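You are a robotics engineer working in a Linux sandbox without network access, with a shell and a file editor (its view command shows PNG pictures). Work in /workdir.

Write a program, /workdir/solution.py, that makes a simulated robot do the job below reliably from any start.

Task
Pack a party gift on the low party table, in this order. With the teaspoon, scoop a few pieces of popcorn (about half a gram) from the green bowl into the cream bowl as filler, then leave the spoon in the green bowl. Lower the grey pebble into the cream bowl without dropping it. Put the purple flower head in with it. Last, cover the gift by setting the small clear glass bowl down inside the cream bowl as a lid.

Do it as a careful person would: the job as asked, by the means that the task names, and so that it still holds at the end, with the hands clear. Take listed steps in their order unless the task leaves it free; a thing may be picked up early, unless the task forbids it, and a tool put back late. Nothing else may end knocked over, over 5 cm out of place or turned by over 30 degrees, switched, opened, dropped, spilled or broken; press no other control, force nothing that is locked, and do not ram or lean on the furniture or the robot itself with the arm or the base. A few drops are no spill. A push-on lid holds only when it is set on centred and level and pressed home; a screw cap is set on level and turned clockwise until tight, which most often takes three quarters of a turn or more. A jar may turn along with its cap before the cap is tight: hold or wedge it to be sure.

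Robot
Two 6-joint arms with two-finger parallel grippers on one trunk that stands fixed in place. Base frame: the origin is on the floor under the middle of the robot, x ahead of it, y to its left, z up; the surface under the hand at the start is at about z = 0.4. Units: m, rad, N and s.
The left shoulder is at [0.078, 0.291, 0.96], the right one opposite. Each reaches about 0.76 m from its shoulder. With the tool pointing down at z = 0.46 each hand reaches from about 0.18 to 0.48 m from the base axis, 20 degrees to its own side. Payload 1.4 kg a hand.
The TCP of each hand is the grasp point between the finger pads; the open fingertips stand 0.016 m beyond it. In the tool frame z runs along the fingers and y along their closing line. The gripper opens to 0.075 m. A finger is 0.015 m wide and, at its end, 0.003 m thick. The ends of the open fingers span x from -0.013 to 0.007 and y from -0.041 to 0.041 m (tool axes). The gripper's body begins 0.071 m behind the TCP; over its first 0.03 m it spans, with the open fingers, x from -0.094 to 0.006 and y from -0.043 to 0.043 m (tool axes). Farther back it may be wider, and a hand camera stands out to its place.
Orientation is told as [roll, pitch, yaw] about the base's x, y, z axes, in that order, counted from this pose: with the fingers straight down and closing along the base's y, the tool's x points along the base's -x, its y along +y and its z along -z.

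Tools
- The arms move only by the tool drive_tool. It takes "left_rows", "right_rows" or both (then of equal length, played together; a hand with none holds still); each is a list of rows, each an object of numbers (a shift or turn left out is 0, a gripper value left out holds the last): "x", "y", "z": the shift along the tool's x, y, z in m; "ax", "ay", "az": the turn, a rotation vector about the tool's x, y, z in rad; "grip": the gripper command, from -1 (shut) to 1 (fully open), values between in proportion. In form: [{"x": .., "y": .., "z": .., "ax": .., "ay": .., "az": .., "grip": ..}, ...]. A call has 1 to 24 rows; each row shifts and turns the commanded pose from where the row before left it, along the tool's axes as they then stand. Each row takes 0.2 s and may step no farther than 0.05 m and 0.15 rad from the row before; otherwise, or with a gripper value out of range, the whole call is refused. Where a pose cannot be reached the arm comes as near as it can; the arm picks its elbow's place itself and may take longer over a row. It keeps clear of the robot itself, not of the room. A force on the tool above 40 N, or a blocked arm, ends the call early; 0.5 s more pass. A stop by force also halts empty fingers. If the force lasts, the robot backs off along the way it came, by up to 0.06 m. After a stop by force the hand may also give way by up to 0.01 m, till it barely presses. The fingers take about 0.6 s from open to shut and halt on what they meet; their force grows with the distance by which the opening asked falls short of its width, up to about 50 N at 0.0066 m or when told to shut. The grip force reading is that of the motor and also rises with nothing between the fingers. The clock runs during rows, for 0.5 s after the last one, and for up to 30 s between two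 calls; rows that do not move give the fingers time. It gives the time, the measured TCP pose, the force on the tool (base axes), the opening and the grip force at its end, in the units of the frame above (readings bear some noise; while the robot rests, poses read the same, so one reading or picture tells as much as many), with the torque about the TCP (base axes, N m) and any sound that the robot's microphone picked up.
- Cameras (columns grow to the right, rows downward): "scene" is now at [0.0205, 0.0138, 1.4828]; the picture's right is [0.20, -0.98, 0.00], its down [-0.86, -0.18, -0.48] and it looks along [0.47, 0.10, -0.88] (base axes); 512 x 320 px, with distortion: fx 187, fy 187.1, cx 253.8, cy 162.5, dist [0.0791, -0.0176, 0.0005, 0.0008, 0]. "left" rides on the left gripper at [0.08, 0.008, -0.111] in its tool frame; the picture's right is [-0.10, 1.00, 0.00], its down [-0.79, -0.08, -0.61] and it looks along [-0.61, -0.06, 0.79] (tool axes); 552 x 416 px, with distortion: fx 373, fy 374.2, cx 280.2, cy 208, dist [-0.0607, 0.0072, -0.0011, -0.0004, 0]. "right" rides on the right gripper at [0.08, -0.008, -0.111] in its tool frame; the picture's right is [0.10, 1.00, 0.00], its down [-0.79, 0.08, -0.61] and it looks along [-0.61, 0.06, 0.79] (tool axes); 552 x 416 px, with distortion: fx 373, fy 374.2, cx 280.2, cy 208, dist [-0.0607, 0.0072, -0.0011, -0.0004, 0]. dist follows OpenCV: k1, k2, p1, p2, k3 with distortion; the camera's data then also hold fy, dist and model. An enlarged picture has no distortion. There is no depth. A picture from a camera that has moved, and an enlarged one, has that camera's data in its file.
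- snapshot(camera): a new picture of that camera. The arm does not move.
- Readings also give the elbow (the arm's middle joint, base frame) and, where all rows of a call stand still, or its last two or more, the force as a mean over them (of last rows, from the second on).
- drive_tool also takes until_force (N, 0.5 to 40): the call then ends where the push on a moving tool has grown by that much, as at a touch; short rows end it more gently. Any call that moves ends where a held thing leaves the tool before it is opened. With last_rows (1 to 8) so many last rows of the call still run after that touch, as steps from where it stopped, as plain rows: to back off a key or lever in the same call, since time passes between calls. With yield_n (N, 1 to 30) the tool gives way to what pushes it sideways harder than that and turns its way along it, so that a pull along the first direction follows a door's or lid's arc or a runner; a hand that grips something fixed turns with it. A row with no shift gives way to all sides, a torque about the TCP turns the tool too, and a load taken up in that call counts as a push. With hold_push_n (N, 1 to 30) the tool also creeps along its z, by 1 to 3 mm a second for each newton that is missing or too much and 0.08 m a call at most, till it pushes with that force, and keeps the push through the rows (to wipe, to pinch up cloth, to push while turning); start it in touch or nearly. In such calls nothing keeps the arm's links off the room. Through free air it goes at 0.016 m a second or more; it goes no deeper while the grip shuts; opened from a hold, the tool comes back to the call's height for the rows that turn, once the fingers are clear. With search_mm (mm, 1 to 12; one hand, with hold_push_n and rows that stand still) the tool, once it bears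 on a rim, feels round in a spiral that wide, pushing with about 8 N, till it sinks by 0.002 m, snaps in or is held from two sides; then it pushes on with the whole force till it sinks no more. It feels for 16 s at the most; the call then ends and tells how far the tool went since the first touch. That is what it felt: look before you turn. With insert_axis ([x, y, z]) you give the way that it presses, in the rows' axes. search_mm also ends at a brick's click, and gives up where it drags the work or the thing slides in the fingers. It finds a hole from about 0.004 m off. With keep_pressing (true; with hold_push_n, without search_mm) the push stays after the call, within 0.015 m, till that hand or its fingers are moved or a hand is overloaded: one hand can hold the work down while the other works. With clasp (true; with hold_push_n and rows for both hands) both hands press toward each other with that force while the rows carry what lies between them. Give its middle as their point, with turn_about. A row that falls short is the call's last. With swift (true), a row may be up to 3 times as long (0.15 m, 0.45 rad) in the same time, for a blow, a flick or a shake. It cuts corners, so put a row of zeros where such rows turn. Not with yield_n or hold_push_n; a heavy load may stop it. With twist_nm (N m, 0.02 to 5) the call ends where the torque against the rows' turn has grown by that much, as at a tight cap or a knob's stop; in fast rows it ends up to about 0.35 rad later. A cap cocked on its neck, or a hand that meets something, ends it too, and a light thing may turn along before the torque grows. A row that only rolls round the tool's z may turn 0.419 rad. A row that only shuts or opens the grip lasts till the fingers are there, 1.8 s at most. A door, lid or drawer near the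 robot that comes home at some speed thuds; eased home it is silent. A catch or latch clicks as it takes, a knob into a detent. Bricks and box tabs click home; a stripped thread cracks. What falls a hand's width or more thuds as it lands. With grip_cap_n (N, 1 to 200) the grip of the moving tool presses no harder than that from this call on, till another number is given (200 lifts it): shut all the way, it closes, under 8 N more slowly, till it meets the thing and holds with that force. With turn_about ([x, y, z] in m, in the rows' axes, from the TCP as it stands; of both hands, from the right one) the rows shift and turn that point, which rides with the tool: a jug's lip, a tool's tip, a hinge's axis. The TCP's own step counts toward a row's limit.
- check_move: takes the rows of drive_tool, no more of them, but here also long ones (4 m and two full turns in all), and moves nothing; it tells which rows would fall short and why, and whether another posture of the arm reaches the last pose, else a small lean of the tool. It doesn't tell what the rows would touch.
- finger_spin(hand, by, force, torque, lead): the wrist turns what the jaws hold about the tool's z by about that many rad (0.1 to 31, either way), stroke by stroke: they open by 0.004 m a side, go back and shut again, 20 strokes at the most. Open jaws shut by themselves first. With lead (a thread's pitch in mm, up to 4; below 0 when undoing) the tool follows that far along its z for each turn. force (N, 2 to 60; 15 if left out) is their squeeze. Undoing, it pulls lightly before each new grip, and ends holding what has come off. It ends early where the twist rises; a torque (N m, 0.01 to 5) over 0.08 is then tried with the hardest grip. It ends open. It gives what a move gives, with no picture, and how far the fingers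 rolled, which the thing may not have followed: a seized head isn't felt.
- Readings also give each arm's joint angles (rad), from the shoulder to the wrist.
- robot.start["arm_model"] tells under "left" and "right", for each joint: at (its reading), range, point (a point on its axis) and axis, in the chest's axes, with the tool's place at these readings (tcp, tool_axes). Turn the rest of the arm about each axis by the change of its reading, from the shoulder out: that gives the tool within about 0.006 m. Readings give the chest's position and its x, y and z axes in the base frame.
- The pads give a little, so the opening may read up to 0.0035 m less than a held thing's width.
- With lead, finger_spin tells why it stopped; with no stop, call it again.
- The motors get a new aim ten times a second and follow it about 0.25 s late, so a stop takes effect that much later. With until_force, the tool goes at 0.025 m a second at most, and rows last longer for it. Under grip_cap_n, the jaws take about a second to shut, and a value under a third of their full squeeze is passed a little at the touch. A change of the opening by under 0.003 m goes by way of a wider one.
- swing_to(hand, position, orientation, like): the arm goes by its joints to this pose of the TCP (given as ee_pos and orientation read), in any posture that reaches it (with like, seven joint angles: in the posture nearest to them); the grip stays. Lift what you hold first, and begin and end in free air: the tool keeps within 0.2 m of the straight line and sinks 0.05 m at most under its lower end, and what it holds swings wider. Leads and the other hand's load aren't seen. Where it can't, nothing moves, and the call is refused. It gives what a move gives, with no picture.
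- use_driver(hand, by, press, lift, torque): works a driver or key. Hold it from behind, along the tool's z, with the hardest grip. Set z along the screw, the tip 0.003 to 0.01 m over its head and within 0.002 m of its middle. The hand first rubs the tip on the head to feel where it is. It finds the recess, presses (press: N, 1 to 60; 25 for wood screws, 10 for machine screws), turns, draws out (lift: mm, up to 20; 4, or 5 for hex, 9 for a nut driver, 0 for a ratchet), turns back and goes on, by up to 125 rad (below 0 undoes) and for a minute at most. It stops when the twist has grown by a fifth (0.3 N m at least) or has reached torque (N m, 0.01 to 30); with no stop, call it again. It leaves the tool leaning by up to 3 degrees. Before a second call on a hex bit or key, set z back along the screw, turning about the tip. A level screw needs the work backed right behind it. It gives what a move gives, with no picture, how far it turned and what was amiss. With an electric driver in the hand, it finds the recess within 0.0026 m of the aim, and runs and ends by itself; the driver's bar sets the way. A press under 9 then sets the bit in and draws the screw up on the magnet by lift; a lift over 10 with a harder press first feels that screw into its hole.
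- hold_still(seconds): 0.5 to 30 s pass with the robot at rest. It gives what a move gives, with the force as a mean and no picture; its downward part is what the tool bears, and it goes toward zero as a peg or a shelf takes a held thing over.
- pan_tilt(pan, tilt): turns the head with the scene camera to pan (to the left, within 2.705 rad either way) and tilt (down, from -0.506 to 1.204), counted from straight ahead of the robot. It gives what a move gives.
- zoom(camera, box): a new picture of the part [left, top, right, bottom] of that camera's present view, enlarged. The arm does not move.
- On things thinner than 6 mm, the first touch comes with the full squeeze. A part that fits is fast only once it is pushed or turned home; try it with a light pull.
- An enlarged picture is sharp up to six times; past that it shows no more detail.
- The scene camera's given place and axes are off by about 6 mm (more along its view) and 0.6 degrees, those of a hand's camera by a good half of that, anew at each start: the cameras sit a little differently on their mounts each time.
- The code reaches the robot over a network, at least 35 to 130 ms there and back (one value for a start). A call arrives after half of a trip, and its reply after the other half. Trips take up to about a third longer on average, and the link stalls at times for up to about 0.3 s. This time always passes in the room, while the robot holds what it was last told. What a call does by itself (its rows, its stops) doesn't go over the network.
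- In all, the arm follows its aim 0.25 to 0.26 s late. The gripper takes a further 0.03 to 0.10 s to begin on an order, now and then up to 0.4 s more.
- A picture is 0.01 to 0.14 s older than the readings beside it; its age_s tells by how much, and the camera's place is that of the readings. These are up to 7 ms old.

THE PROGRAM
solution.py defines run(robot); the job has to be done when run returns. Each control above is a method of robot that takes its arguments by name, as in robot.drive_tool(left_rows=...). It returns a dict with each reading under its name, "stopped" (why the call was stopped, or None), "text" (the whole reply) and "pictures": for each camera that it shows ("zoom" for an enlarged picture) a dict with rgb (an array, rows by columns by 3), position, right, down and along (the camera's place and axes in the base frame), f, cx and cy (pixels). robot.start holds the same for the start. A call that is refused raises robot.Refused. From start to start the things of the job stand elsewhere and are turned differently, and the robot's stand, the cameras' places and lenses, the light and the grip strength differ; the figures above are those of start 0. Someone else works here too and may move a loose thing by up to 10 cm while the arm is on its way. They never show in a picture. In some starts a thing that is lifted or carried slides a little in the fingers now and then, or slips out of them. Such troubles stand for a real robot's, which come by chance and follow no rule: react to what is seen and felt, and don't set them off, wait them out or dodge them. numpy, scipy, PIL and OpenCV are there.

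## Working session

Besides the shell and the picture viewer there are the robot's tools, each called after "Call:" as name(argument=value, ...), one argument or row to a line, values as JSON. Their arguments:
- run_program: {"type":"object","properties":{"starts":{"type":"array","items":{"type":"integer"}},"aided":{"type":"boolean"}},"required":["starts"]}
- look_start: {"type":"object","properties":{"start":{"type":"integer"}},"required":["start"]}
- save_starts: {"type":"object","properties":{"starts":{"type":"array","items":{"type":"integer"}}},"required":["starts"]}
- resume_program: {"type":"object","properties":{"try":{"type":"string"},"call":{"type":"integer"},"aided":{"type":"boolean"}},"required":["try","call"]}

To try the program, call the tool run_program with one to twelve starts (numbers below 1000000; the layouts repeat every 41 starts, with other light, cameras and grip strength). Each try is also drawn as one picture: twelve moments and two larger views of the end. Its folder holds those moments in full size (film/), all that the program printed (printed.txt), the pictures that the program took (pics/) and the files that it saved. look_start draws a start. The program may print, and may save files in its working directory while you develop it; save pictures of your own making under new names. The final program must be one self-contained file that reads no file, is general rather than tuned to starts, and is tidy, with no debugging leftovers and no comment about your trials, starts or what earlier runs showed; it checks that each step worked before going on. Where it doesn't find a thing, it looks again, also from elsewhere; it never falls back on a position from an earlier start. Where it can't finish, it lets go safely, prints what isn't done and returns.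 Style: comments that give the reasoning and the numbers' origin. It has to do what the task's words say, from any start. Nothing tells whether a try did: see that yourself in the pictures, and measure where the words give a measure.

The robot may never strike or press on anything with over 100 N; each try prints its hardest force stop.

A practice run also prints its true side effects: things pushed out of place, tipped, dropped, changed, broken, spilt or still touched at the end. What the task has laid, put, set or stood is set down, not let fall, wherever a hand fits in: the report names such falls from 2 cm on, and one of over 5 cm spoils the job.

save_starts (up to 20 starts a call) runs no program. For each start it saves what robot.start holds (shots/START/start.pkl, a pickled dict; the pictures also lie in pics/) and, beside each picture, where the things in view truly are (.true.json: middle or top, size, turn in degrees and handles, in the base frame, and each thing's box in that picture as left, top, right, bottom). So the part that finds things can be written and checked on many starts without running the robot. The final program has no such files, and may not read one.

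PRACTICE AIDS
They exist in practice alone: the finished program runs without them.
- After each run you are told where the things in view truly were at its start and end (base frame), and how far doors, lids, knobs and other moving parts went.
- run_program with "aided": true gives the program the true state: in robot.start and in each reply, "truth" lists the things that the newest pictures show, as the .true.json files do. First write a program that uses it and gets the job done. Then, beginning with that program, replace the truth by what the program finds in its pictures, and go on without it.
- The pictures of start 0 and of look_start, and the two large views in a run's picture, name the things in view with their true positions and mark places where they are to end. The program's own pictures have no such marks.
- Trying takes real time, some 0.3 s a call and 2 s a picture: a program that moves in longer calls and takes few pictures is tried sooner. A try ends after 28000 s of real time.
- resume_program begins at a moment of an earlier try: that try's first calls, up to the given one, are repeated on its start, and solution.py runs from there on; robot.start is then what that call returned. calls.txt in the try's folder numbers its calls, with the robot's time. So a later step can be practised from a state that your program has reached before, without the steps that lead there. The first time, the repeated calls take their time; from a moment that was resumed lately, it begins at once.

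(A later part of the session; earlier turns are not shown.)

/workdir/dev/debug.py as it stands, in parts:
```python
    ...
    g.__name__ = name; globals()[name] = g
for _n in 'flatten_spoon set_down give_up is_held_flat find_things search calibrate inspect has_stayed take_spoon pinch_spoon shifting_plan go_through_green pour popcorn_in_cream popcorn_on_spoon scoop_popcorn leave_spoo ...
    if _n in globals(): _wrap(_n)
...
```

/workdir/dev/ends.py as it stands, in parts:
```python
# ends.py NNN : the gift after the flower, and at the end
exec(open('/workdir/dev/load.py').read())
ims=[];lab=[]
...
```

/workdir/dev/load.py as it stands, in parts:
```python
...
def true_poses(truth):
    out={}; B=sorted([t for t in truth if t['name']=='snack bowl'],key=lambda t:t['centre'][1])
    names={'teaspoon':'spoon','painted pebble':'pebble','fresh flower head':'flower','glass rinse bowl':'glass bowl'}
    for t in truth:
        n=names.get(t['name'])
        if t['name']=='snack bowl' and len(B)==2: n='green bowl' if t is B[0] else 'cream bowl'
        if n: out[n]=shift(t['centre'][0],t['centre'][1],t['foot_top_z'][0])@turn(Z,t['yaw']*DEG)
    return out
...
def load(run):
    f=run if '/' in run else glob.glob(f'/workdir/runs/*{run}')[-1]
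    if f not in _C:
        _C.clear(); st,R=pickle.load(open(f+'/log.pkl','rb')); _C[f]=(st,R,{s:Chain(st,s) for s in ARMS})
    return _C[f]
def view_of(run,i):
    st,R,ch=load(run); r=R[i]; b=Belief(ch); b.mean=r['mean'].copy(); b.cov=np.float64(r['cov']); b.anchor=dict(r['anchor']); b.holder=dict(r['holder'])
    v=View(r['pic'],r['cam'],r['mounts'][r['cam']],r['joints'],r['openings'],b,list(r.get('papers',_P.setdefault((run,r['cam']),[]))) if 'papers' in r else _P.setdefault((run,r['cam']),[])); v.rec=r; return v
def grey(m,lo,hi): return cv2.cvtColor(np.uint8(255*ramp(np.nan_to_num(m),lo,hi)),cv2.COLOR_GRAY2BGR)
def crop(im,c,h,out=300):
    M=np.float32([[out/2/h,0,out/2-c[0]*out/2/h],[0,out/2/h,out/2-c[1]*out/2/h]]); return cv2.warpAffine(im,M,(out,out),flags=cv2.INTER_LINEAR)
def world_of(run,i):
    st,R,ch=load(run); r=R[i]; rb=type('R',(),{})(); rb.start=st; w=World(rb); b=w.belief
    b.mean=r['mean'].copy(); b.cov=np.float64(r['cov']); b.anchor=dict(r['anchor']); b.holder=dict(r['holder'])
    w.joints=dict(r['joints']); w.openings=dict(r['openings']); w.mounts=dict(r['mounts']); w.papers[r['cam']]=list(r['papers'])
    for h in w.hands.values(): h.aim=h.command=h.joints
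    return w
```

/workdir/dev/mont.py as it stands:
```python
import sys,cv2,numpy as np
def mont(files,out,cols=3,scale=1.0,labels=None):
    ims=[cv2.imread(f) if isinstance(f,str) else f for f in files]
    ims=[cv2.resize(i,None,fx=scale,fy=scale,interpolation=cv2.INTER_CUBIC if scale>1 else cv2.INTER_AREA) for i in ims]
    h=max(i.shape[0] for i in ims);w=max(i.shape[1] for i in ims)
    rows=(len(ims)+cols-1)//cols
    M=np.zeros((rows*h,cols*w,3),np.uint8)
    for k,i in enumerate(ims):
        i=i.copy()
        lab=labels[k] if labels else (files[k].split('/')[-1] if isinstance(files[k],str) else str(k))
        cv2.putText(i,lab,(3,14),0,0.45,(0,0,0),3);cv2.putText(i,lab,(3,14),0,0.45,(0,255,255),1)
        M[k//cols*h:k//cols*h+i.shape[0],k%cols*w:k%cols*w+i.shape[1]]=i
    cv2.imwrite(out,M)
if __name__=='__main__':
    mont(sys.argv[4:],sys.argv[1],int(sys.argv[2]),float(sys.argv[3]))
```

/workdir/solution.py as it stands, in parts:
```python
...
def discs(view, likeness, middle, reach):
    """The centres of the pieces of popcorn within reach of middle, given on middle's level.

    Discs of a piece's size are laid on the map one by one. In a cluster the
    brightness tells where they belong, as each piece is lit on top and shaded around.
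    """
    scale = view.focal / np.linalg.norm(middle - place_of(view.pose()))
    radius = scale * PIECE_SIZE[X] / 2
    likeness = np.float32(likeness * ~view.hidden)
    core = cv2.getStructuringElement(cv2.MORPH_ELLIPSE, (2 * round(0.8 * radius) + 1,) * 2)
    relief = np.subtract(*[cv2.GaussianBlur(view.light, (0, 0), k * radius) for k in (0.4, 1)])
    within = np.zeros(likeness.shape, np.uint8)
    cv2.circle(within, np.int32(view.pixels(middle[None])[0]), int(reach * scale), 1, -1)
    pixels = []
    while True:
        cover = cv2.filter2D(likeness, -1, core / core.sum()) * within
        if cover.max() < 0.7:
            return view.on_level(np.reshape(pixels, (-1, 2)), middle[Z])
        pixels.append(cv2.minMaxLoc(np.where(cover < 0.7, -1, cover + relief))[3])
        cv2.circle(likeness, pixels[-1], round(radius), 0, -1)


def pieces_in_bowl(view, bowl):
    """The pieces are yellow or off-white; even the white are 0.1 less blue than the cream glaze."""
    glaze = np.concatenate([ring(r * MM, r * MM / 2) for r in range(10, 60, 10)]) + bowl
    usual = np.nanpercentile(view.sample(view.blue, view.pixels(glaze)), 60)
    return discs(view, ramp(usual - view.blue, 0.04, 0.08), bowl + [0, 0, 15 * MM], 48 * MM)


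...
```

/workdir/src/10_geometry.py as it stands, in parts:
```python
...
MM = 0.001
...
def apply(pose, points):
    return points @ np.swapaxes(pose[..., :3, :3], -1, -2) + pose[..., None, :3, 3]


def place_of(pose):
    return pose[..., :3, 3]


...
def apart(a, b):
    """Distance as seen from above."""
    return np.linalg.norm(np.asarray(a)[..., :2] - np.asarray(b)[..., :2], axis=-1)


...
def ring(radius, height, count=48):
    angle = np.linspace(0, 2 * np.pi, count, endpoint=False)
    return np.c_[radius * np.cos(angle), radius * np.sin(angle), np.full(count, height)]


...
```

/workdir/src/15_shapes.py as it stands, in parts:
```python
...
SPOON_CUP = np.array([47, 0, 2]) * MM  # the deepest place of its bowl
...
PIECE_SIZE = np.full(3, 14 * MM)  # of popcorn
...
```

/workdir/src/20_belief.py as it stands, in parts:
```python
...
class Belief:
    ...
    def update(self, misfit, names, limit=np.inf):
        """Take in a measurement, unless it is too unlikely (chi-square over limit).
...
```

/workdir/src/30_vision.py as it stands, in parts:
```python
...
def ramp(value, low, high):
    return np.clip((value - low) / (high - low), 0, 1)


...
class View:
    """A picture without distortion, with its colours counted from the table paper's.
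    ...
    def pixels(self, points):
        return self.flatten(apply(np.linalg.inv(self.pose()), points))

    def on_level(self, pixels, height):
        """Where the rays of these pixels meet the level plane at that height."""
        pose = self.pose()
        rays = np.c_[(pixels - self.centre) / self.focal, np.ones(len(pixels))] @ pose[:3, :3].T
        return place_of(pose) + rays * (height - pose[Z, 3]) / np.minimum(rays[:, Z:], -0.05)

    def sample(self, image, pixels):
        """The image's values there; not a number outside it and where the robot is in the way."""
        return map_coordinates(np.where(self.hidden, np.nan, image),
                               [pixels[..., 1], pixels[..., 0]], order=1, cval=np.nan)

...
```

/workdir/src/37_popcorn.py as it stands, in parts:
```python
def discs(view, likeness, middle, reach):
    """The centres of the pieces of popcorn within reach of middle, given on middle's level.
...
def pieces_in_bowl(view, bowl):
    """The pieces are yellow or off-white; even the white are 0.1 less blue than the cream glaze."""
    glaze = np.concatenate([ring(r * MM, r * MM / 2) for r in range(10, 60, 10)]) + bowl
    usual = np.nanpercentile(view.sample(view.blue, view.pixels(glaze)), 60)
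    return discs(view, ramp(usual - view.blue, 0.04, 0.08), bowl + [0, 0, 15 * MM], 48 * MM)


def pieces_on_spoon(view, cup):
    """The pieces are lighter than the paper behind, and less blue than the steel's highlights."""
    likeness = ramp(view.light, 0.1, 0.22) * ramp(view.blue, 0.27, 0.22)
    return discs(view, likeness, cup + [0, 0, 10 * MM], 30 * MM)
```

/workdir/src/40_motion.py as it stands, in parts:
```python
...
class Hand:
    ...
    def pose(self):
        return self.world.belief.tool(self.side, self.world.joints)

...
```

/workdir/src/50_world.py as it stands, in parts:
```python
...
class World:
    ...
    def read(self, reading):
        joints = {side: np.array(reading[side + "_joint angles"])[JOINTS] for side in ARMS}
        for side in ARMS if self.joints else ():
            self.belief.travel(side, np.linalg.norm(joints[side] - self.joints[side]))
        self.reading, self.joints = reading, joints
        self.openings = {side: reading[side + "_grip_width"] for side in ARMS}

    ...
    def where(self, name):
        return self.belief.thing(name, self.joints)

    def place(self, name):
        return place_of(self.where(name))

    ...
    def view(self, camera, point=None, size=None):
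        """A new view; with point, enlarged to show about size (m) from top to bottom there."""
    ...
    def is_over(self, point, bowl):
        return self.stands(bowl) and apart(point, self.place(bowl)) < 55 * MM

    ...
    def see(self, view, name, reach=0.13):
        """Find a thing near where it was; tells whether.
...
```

View /tmp/m.png

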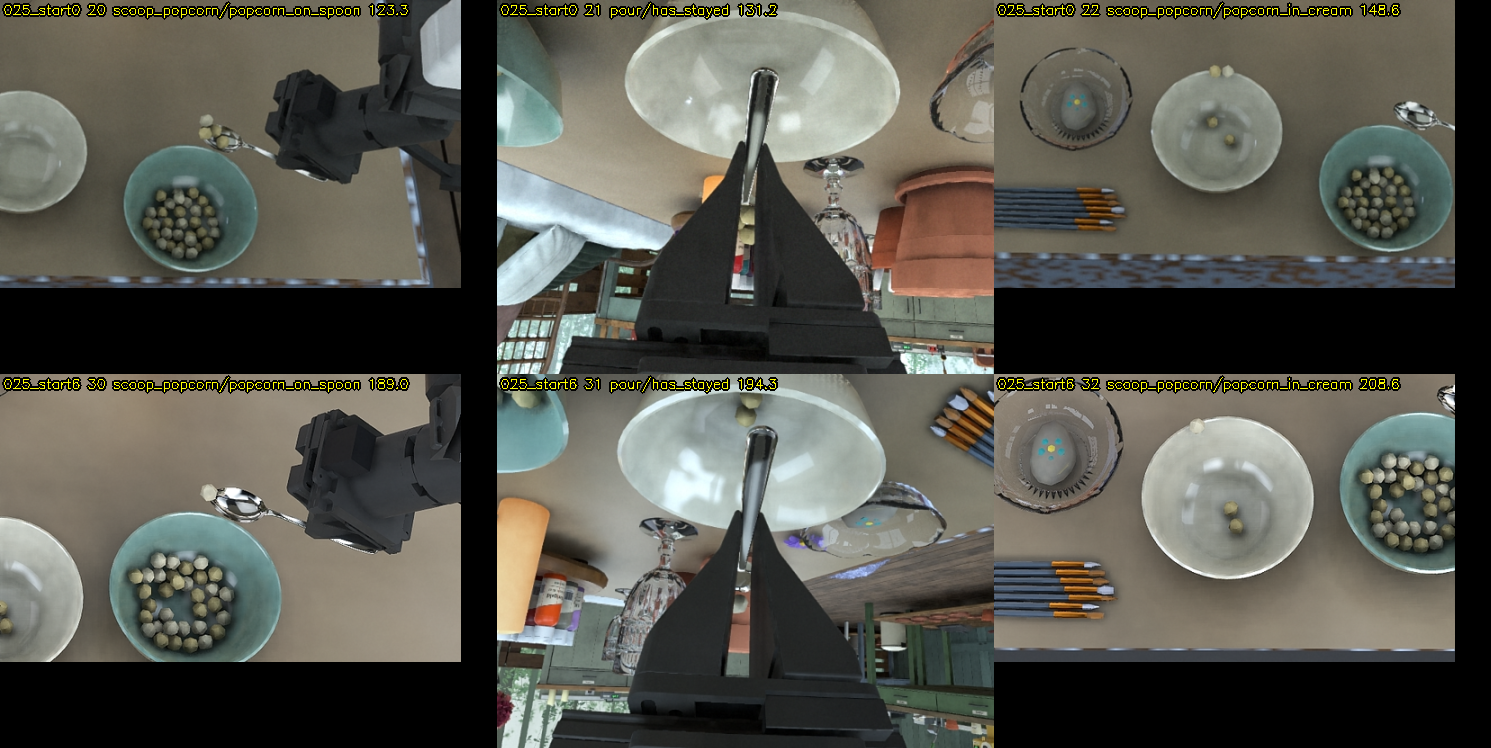

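```bash
cd /workdir; cat > dev/popset.py <<'E'
# gathers the count pictures of all runs into one pickle of small crops
exec(open('/workdir/dev/load.py').read())
S=[]
for f in sorted(glob.glob('/workdir/runs/0*_start*')):
    if not os.path.exists(f+'/log.pkl') or int(f.split('/')[-1][:3])<12: continue
    try: st,R,ch=load(f)
    except Exception as e: continue
    for i,r in enumerate(R):
        if not r['tag'].endswith(('popcorn_in_cream','popcorn_on_spoon')) or r['cam']!='scene' or 'papers' not in r: continue
        try:
            w=world_of(f,i); v=view_of(f,i); v.belief=w.belief
            if r['tag'].endswith('cream'):
                w.see(v,'cream bowl'); c=w.place('cream bowl'); kind='cream'+('P' if w.is_over(w.place('pebble'),'cream bowl') else '')
            else: c=apply(w.where('spoon'),SPOON_CUP[None])[0]; kind='spoon'
        except Exception as e: print(f,i,e); continue
        S.append(dict(kind=kind,name=f.split('/')[-1].replace('_start','/')[1:]+':%d'%i,c=c,green=w.place('green bowl'),pose=v.pose(),rgb=v.rgb,blue=v.blue,green_=v.green,light=v.light,texture=v.texture,hidden=v.hidden,focal=v.focal,centre=v.centre))
pickle.dump(S,open('/tmp/popset.pkl','wb')); import collections; print(collections.Counter(s['kind'] for s in S))
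E
python3 dev/popset.py
cat > dev/popeval.py <<'E'
exec(open('/workdir/dev/load.py').read())
S=pickle.load(open('/tmp/popset.pkl','rb'))
def V(s):
    v=View.__new__(View); v.__dict__.update(rgb=s['rgb'],blue=s['blue'],green=s['green_'],light=s['light'],texture=s['texture'],hidden=s['hidden'],focal=s['focal'],centre=s['centre']); v.pose=lambda state=None:s['pose']; return v
def tile(s,P,half,out=120,im=None):
    v=V(s); c=s['c']+([0,0,.02] if s['kind']!='spoon' else [0,0,0.005]); im=v.rgb[...,::-1].copy() if im is None else im; sc=v.focal/np.linalg.norm(c-place_of(v.pose()))
    for p in v.pixels(P) if len(P) else []: cv2.circle(im,(int(p[0]),int(p[1])),1,(0,0,255),-1)
    return crop(im,v.pixels(c[None])[0],half*sc,out)
E
cat > /tmp/a.py <<'E'
exec(open('/workdir/dev/popeval.py').read())
T=[s for s in S if s['kind']=='spoon']
ims=[];lab=[]
for k,s in enumerate(T):
    P=pieces_on_spoon(V(s),s['c']); ims.append(tile(s,P,.04,125)); lab.append(f"{k} n{len(P)}")
mont(ims[:108],'/tmp/m.png',12,1.0,lab)
E
python3 /tmp/a.py
```

```text
Counter({'cream': 108, 'spoon': 84, 'creamP': 19})
```

View /tmp/m.png

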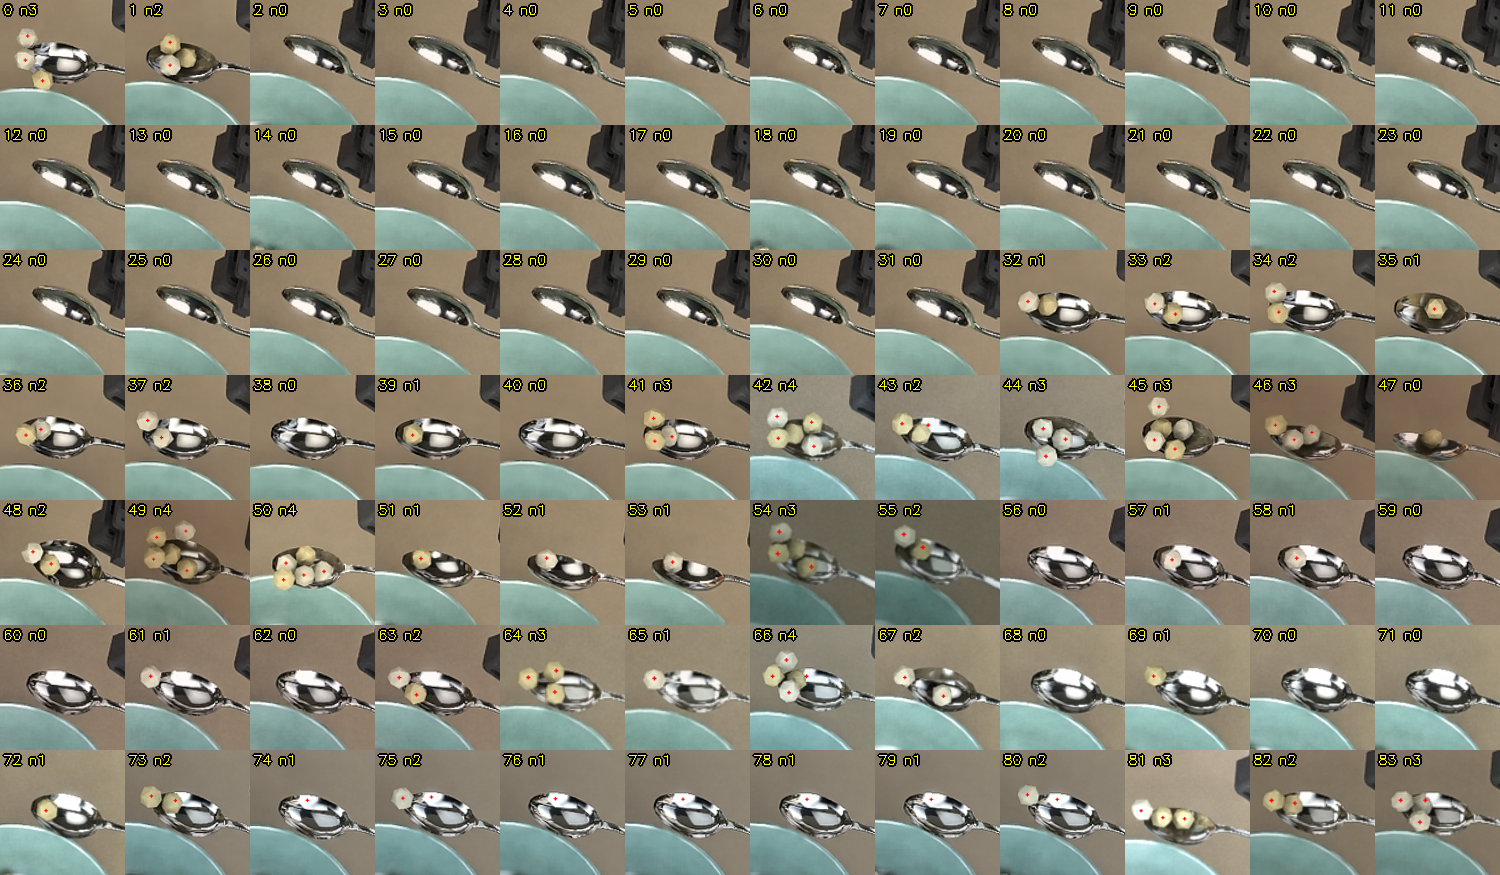

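```bash
cd /workdir; cat > /tmp/a.py <<'E'
exec(open('/workdir/dev/popeval.py').read())
T=[s for s in S if s['kind']=='spoon']
ims=[];lab=[]
K=[1,32,42,45,47,49,54,66,75,81]
for m,lo,hi in (('rgb',0,0),('blue',-.3,.4),('green_',-.1,.2),('light',-.6,.7),('texture',0,.15)):
  for k in K:
    s=T[k]; ims.append(tile(s,[],.03,150,None if m=='rgb' else grey(s[m],lo,hi))); lab.append(f"{k} {m}")
mont(ims,'/tmp/m.png',10,1.0,lab)
E
python3 /tmp/a.py
```

```text
(no output)
```

View /tmp/m.png

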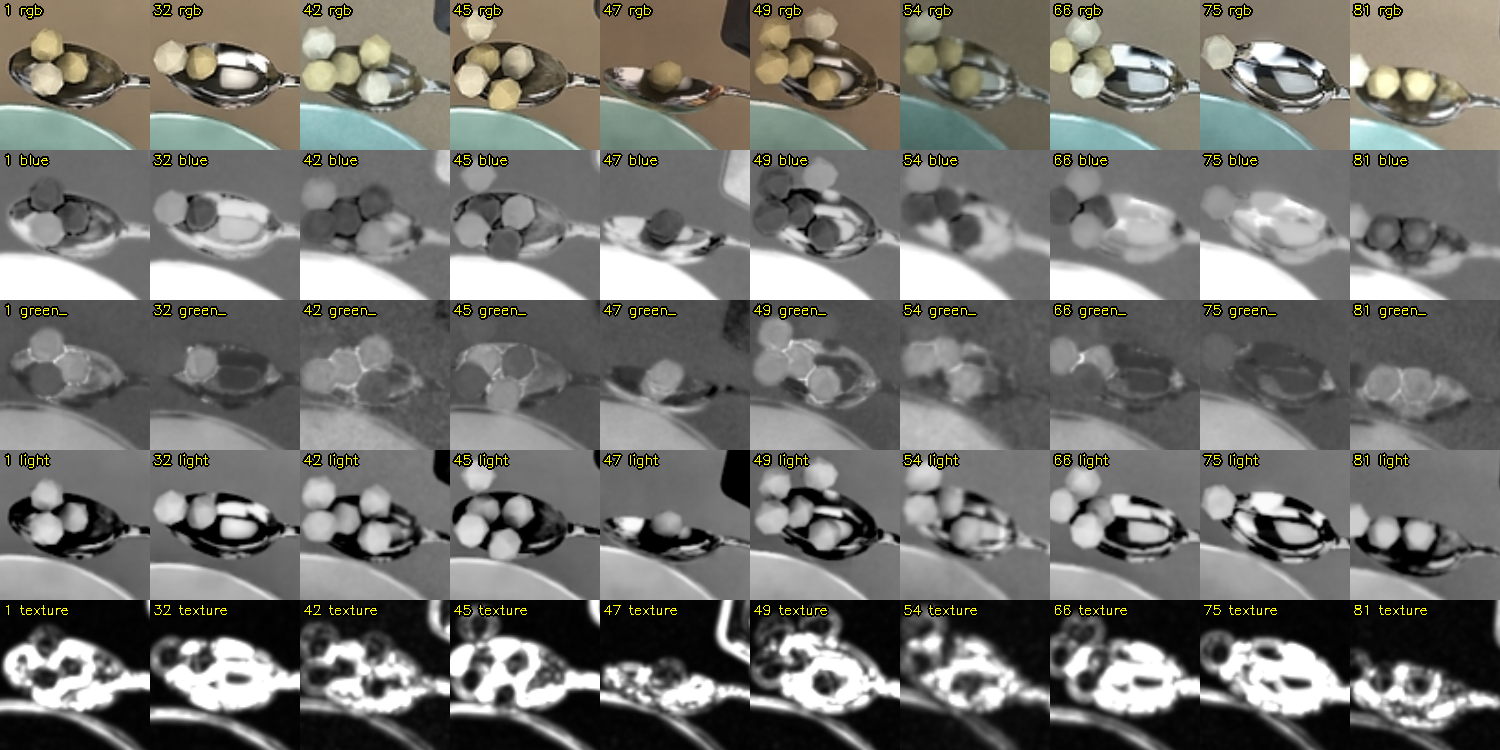

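```bash
cd /workdir; cat > /tmp/a.py <<'E'
exec(open('/workdir/dev/popeval.py').read())
T=[s for s in S if s['kind']=='spoon']
L=[3,3]+[0]*30+[2,2,2,1,2,2,0,1,0,3,5,2,3,5,3,1,2,5,5,1,1,1,4,2,0,1,1,0,0,1,0,2,3,1,4,2,0,1,0,0,1,2,0,1,0,0,0,0,1,3,2,3]
pickle.dump(L,open('/workdir/dev/spoon_labels.pkl','wb'))
import itertools
def f(view,cup,a,b,c,d,e):
    white = ramp(view.light, a-0.06, a+0.06) * ramp(view.blue, b+0.025, b-0.025)
    yellow = ramp(view.blue, 0.02, -0.03) * ramp(view.green, c-0.01, c+0.01)*ramp(view.light, d-0.1, d+0.1)
    return discs(view, np.maximum(white,yellow)-e*ramp(view.light,-0.3,-0.6), cup + [0, 0, 10 * MM], 30 * MM)
res=[]
for p in itertools.product((0.1,0.16),(0.21,0.245),(0.03,0.045),(-0.4,-0.25),(0,1,2)):
    n=[len(f(V(s),s['c'],*p)) for s in T]; bad=[(k,a-b) for k,(a,b) in enumerate(zip(n,L)) if a!=b]; res.append((len(bad),p,bad))
for r in sorted(res)[:14]: print(r)
E
python3 /tmp/a.py
```

```text
(1, (0.1, 0.21, 0.03, -0.4, 0), [(45, -1)])
(1, (0.1, 0.21, 0.03, -0.4, 1), [(45, -1)])
(1, (0.1, 0.21, 0.03, -0.4, 2), [(45, -1)])
(1, (0.1, 0.21, 0.03, -0.25, 0), [(45, -2)])
(1, (0.1, 0.21, 0.03, -0.25, 1), [(45, -2)])
(1, (0.1, 0.21, 0.03, -0.25, 2), [(45, -2)])
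(1, (0.1, 0.21, 0.045, -0.4, 0), [(45, -1)])
(1, (0.1, 0.21, 0.045, -0.4, 1), [(45, -1)])
(1, (0.1, 0.21, 0.045, -0.4, 2), [(45, -1)])
(1, (0.1, 0.21, 0.045, -0.25, 0), [(45, -2)])
(1, (0.1, 0.21, 0.045, -0.25, 1), [(45, -2)])
(1, (0.1, 0.21, 0.045, -0.25, 2), [(45, -2)])
(3, (0.16, 0.21, 0.03, -0.4, 0), [(41, -1), (45, -1), (83, -1)])
(3, (0.16, 0.21, 0.03, -0.4, 1), [(41, -1), (45, -1), (83, -1)])
```

```bash
cd /workdir; cat > /tmp/a.py <<'E'
exec(open('/workdir/dev/popeval.py').read())
T=[s for s in S if s['kind']=='spoon']
L=pickle.load(open('/workdir/dev/spoon_labels.pkl','rb'))
import itertools
def f(view,cup,a,b,c,d,e):
    white = ramp(view.light, a-0.04, a+0.04) * ramp(view.blue, b+0.02, b-0.02)
    yellow = ramp(view.blue, 0.02, -0.03) * ramp(view.green, c-0.01, c+0.01)*ramp(view.light, d-0.1, d+0.1)
    return discs(view, np.maximum(white,yellow)-e*ramp(view.light,-0.3,-0.6), cup + [0, 0, 10 * MM], 32 * MM)
for p in itertools.product((0.06,0.1,0.13),(0.17,0.19,0.21,0.23),(0.035,),(-0.4,),(0,2)):
    n=[len(f(V(s),s['c'],*p)) for s in T]; bad=[(k,a-b) for k,(a,b) in enumerate(zip(n,L)) if a!=b]; print(p,bad)
T=[s for s in S if s['kind']=='cream']
ims=[];lab=[]
for k,s in enumerate(T):
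    P=pieces_in_bowl(V(s),s['c']); ims.append(tile(s,P,.07,125)); lab.append(f"{k} n{len(P)}")
mont(ims[:108],'/tmp/m.png',12,1.0,lab)
E
python3 /tmp/a.py
```

```text
(0.06, 0.17, 0.035, -0.4, 0) [(48, -1), (81, -1)]
(0.06, 0.17, 0.035, -0.4, 2) [(45, -1), (48, -1), (81, -1)]
(0.06, 0.19, 0.035, -0.4, 0) [(81, -1)]
(0.06, 0.19, 0.035, -0.4, 2) [(45, -1), (81, -1)]
(0.06, 0.21, 0.035, -0.4, 0) []
(0.06, 0.21, 0.035, -0.4, 2) [(45, -1)]
(0.06, 0.23, 0.035, -0.4, 0) [(74, 1), (75, 1), (76, 1), (77, 1), (78, 1), (79, 1), (80, 1)]
(0.06, 0.23, 0.035, -0.4, 2) [(45, -1), (75, 1), (76, 1), (77, 1), (78, 1), (79, 1), (80, 1)]
(0.1, 0.17, 0.035, -0.4, 0) [(36, -1), (45, -1), (48, -1), (81, -1), (83, -1)]
(0.1, 0.17, 0.035, -0.4, 2) [(36, -1), (45, -1), (48, -1), (81, -1), (83, -1)]
(0.1, 0.19, 0.035, -0.4, 0) [(45, -1), (81, -1)]
(0.1, 0.19, 0.035, -0.4, 2) [(45, -1), (81, -1)]
(0.1, 0.21, 0.035, -0.4, 0) [(45, -1)]
(0.1, 0.21, 0.035, -0.4, 2) [(45, -1)]
(0.1, 0.23, 0.035, -0.4, 0) [(45, -1), (74, 1), (76, 1), (77, 1), (78, 1), (79, 1), (80, 1)]
(0.1, 0.23, 0.035, -0.4, 2) [(45, -1), (77, 1), (78, 1), (79, 1), (80, 1)]
(0.13, 0.17, 0.035, -0.4, 0) [(36, -1), (41, -1), (45, -1), (48, -1), (81, -1), (83, -1)]
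(0.13, 0.17, 0.035, -0.4, 2) [(36, -1), (41, -1), (45, -1), (48, -1), (81, -1), (83, -1)]
(0.13, 0.19, 0.035, -0.4, 0) [(45, -1), (81, -1), (83, -1)]
(0.13, 0.19, 0.035, -0.4, 2) [(45, -1), (81, -1), (83, -1)]
(0.13, 0.21, 0.035, -0.4, 0) [(45, -1)]
(0.13, 0.21, 0.035, -0.4, 2) [(45, -1)]
(0.13, 0.23, 0.035, -0.4, 0) [(45, -1), (77, 1), (78, 1), (79, 1), (80, 1)]
(0.13, 0.23, 0.035, -0.4, 2) [(45, -1), (77, 1), (79, 1), (80, 1)]
```

View /tmp/m.png

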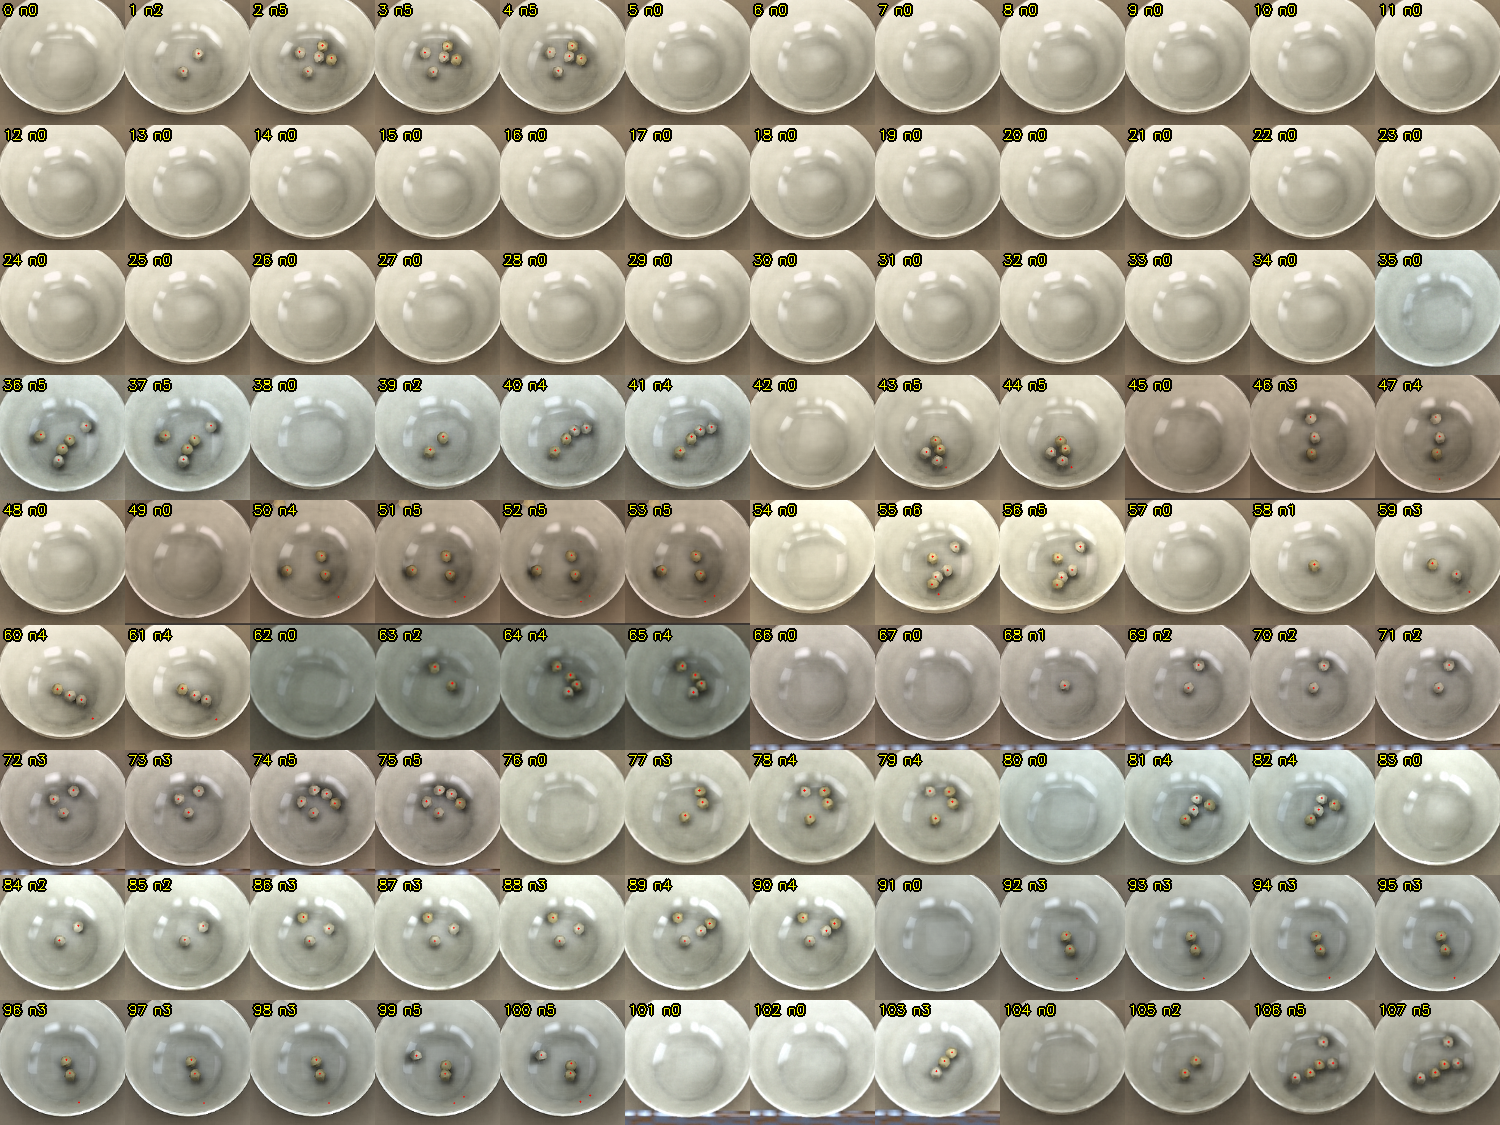

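```bash
cd /workdir; cat > /tmp/a.py <<'E'
exec(open('/workdir/dev/popeval.py').read())
T=[s for s in S if s['kind']=='cream']
rows=[]
for k,s in enumerate(T):
    v=V(s); P=pieces_in_bowl(v,s['c'])
    rad=v.focal/np.linalg.norm(s['c']-place_of(v.pose()))*0.007
    relief=np.subtract(*[cv2.GaussianBlur(v.light,(0,0),q*rad) for q in (0.4,1)])
    rough=np.sqrt(cv2.GaussianBlur(relief**2,(0,0),rad*0.7))
    dog=np.subtract(*[cv2.GaussianBlur(v.blue,(0,0),q*rad) for q in (0.4,1.5)])
    if len(P): 
        px=v.pixels(P)
        for p,a,b,c in zip(P,v.sample(relief,px),v.sample(rough,px),v.sample(dog,px)): rows.append((k,apart(p,s['c'])*1e3,a,b,c,rad))
rows=np.array(rows); np.set_printoptions(precision=3)
o=np.argsort(rows[:,3]); print(rows[o][:45])
E
python3 /tmp/a.py
```

```text
[[ 51.     47.22   -0.028   0.036  -0.023   9.81 ]
 [ 53.     47.02   -0.029   0.037  -0.027   9.792]
 [ 50.     46.72   -0.034   0.038  -0.026   9.802]
 [ 52.     47.242  -0.023   0.039  -0.024   9.801]
 [ 53.     46.495  -0.027   0.042  -0.023   9.792]
 [ 51.     46.729  -0.034   0.043  -0.021   9.81 ]
 [ 52.     46.98   -0.017   0.044  -0.02    9.801]
 [ 47.     45.362  -0.029   0.046  -0.023   9.812]
 [ 99.     47.228  -0.037   0.048  -0.012   8.807]
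 [100.     47.449  -0.041   0.049  -0.014   8.804]
 [ 99.      8.855   0.048   0.053  -0.198   8.807]
 [ 52.     14.424   0.088   0.055  -0.224   9.801]
 [100.      9.408   0.053   0.058  -0.194   8.804]
 [ 59.     47.656   0.006   0.061  -0.01    8.167]
 [ 53.     14.434   0.112   0.063  -0.218   9.792]
 [ 51.     14.219   0.111   0.064  -0.221   9.81 ]
 [ 64.     19.853   0.12    0.065  -0.176   6.768]
 [ 60.     47.791   0.004   0.066  -0.007   8.177]
 [ 65.     19.732   0.112   0.066  -0.173   6.769]
 [ 50.     14.241   0.115   0.066  -0.217   9.802]
 [ 44.     34.443  -0.015   0.067  -0.      8.82 ]
 [ 95.     48.033  -0.006   0.069  -0.011   8.805]
 [ 43.     34.325  -0.02    0.069  -0.      8.82 ]
 [ 39.      7.006   0.048   0.071  -0.207   7.623]
 [100.     47.974  -0.011   0.071  -0.007   8.804]
 [ 92.     47.876  -0.012   0.072  -0.01    8.814]
 [ 61.     47.958   0.002   0.073  -0.007   8.177]
 [ 96.     48.048  -0.011   0.073  -0.008   8.802]
 [ 97.     48.023  -0.01    0.073  -0.008   8.803]
 [ 98.     48.003  -0.009   0.073  -0.009   8.804]
 [ 93.     48.165  -0.008   0.074  -0.009   8.803]
 [ 77.      3.612   0.078   0.074  -0.19    7.441]
 [ 99.     48.171  -0.004   0.075  -0.007   8.807]
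 [ 79.     30.428   0.13    0.075  -0.066   7.429]
 [ 43.      2.875   0.019   0.075  -0.196   8.82 ]
 [ 88.     21.755   0.143   0.076  -0.062   8.426]
 [  1.     17.277   0.133   0.076  -0.065   8.81 ]
 [ 78.      4.872   0.092   0.076  -0.192   7.44 ]
 [ 94.     48.626  -0.005   0.077  -0.01    8.809]
 [ 78.     30.247   0.114   0.077  -0.068   7.44 ]
 [ 36.      7.483   0.089   0.077  -0.188   8.942]
 [ 44.      3.027   0.022   0.077  -0.198   8.82 ]
 [ 87.     22.489   0.145   0.078  -0.064   8.42 ]
 [ 58.      1.763   0.031   0.078  -0.217   8.17 ]
 [ 59.      6.252   0.015   0.079  -0.22    8.167]]
```

```bash
cd /workdir; cat > src/37_popcorn.py <<'E'


def discs(view, likeness, middle, reach):
    """The centres of the pieces of popcorn within reach of middle, given on middle's level.

    Discs of a piece's size are laid on the map one by one. A piece is lighter or yellower
    than what is around it, by 0.1 or more. That tells it from a tint that the pieces cast
    on the glaze, and shows where the discs belong in a cluster.
    """
    scale = view.focal / np.linalg.norm(middle - place_of(view.pose()))
    radius = scale * PIECE_SIZE[X] / 2
    likeness = np.float32(likeness * ~view.hidden)
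    core = cv2.getStructuringElement(cv2.MORPH_ELLIPSE, (2 * round(0.8 * radius) + 1,) * 2)
    relief = np.subtract(*[cv2.GaussianBlur(view.light - view.blue, (0, 0), k * radius)
                           for k in (0.4, 1)])
    within = np.zeros(likeness.shape, np.uint8)
    cv2.circle(within, np.int32(view.pixels(middle[None])[0]), int(reach * scale), 1, -1)
    pixels = []
    while True:
        cover = cv2.filter2D(likeness, -1, core / core.sum()) * within * (relief > 0.05)
        if cover.max() < 0.7:
            return view.on_level(np.reshape(pixels, (-1, 2)), middle[Z])
        pixels.append(cv2.minMaxLoc(np.where(cover < 0.7, -1, cover + relief))[3])
        cv2.circle(likeness, pixels[-1], round(radius), 0, -1)


def pieces_in_bowl(view, bowl):
    """The pieces are yellow or off-white; even the white are 0.1 less blue than the cream glaze."""
    glaze = np.concatenate([ring(r * MM, r * MM / 2) for r in range(10, 60, 10)]) + bowl
    usual = np.nanpercentile(view.sample(view.blue, view.pixels(glaze)), 60)
    return discs(view, ramp(usual - view.blue, 0.04, 0.08), bowl + [0, 0, 15 * MM], 52 * MM)


def pieces_on_spoon(view, cup):
    """The white pieces are lighter than the paper behind, and less blue than the steel's gleam."""
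    white = ramp(view.light, 0.02, 0.1) * ramp(view.blue, 0.225, 0.185)
    yellow = ramp(view.blue, 0.02, -0.03) * ramp(view.green, 0.025, 0.045)
    likeness = np.maximum(white, yellow * ramp(view.light, -0.5, -0.3))
    return discs(view, likeness, cup + [0, 0, 10 * MM], 32 * MM)
E
cat > /tmp/a.py <<'E'
exec(open('/workdir/dev/popeval.py').read())
T=[s for s in S if s['kind']=='spoon']
L=pickle.load(open('/workdir/dev/spoon_labels.pkl','rb'))
n=[len(pieces_on_spoon(V(s),s['c'])) for s in T]; print([(k,a-b) for k,(a,b) in enumerate(zip(n,L)) if a!=b])
C=[0,2,5,5,5]+[0]*31+[5,5,0,2,4,4,0,4,4,0,3,3,0,0,3,3,3,3,0,5,5,0,1,2,3,3,0,2,4,4,0,0,1,2,2,2,3,3,5,5,0,3,4,4,0,4,4,0,2,2,3,3,3,4,4,0,2,2,2,2,2,2,2,3,3,0,0,3,0,2,5,5]
pickle.dump(C,open('/workdir/dev/cream_labels.pkl','wb'))
T=[s for s in S if s['kind']=='cream']
n=[len(pieces_in_bowl(V(s),s['c'])) for s in T]; print(len(C),[(k,a-b) for k,(a,b) in enumerate(zip(n,C)) if a!=b])
T=[s for s in S if s['kind']=='creamP']+[T[k] for k in (43,44,55,75,81)]
ims=[];lab=[]
for k,s in enumerate(T):
    P=pieces_in_bowl(V(s),s['c']); ims.append(tile(s,P,.06,185)); lab.append(f"{s['name']} n{len(P)}")
mont(ims[:108],'/tmp/m.png',8,1.0,lab)
E
python3 /tmp/a.py
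```

```text
[]
108 [(94, 1), (97, 1)]
```

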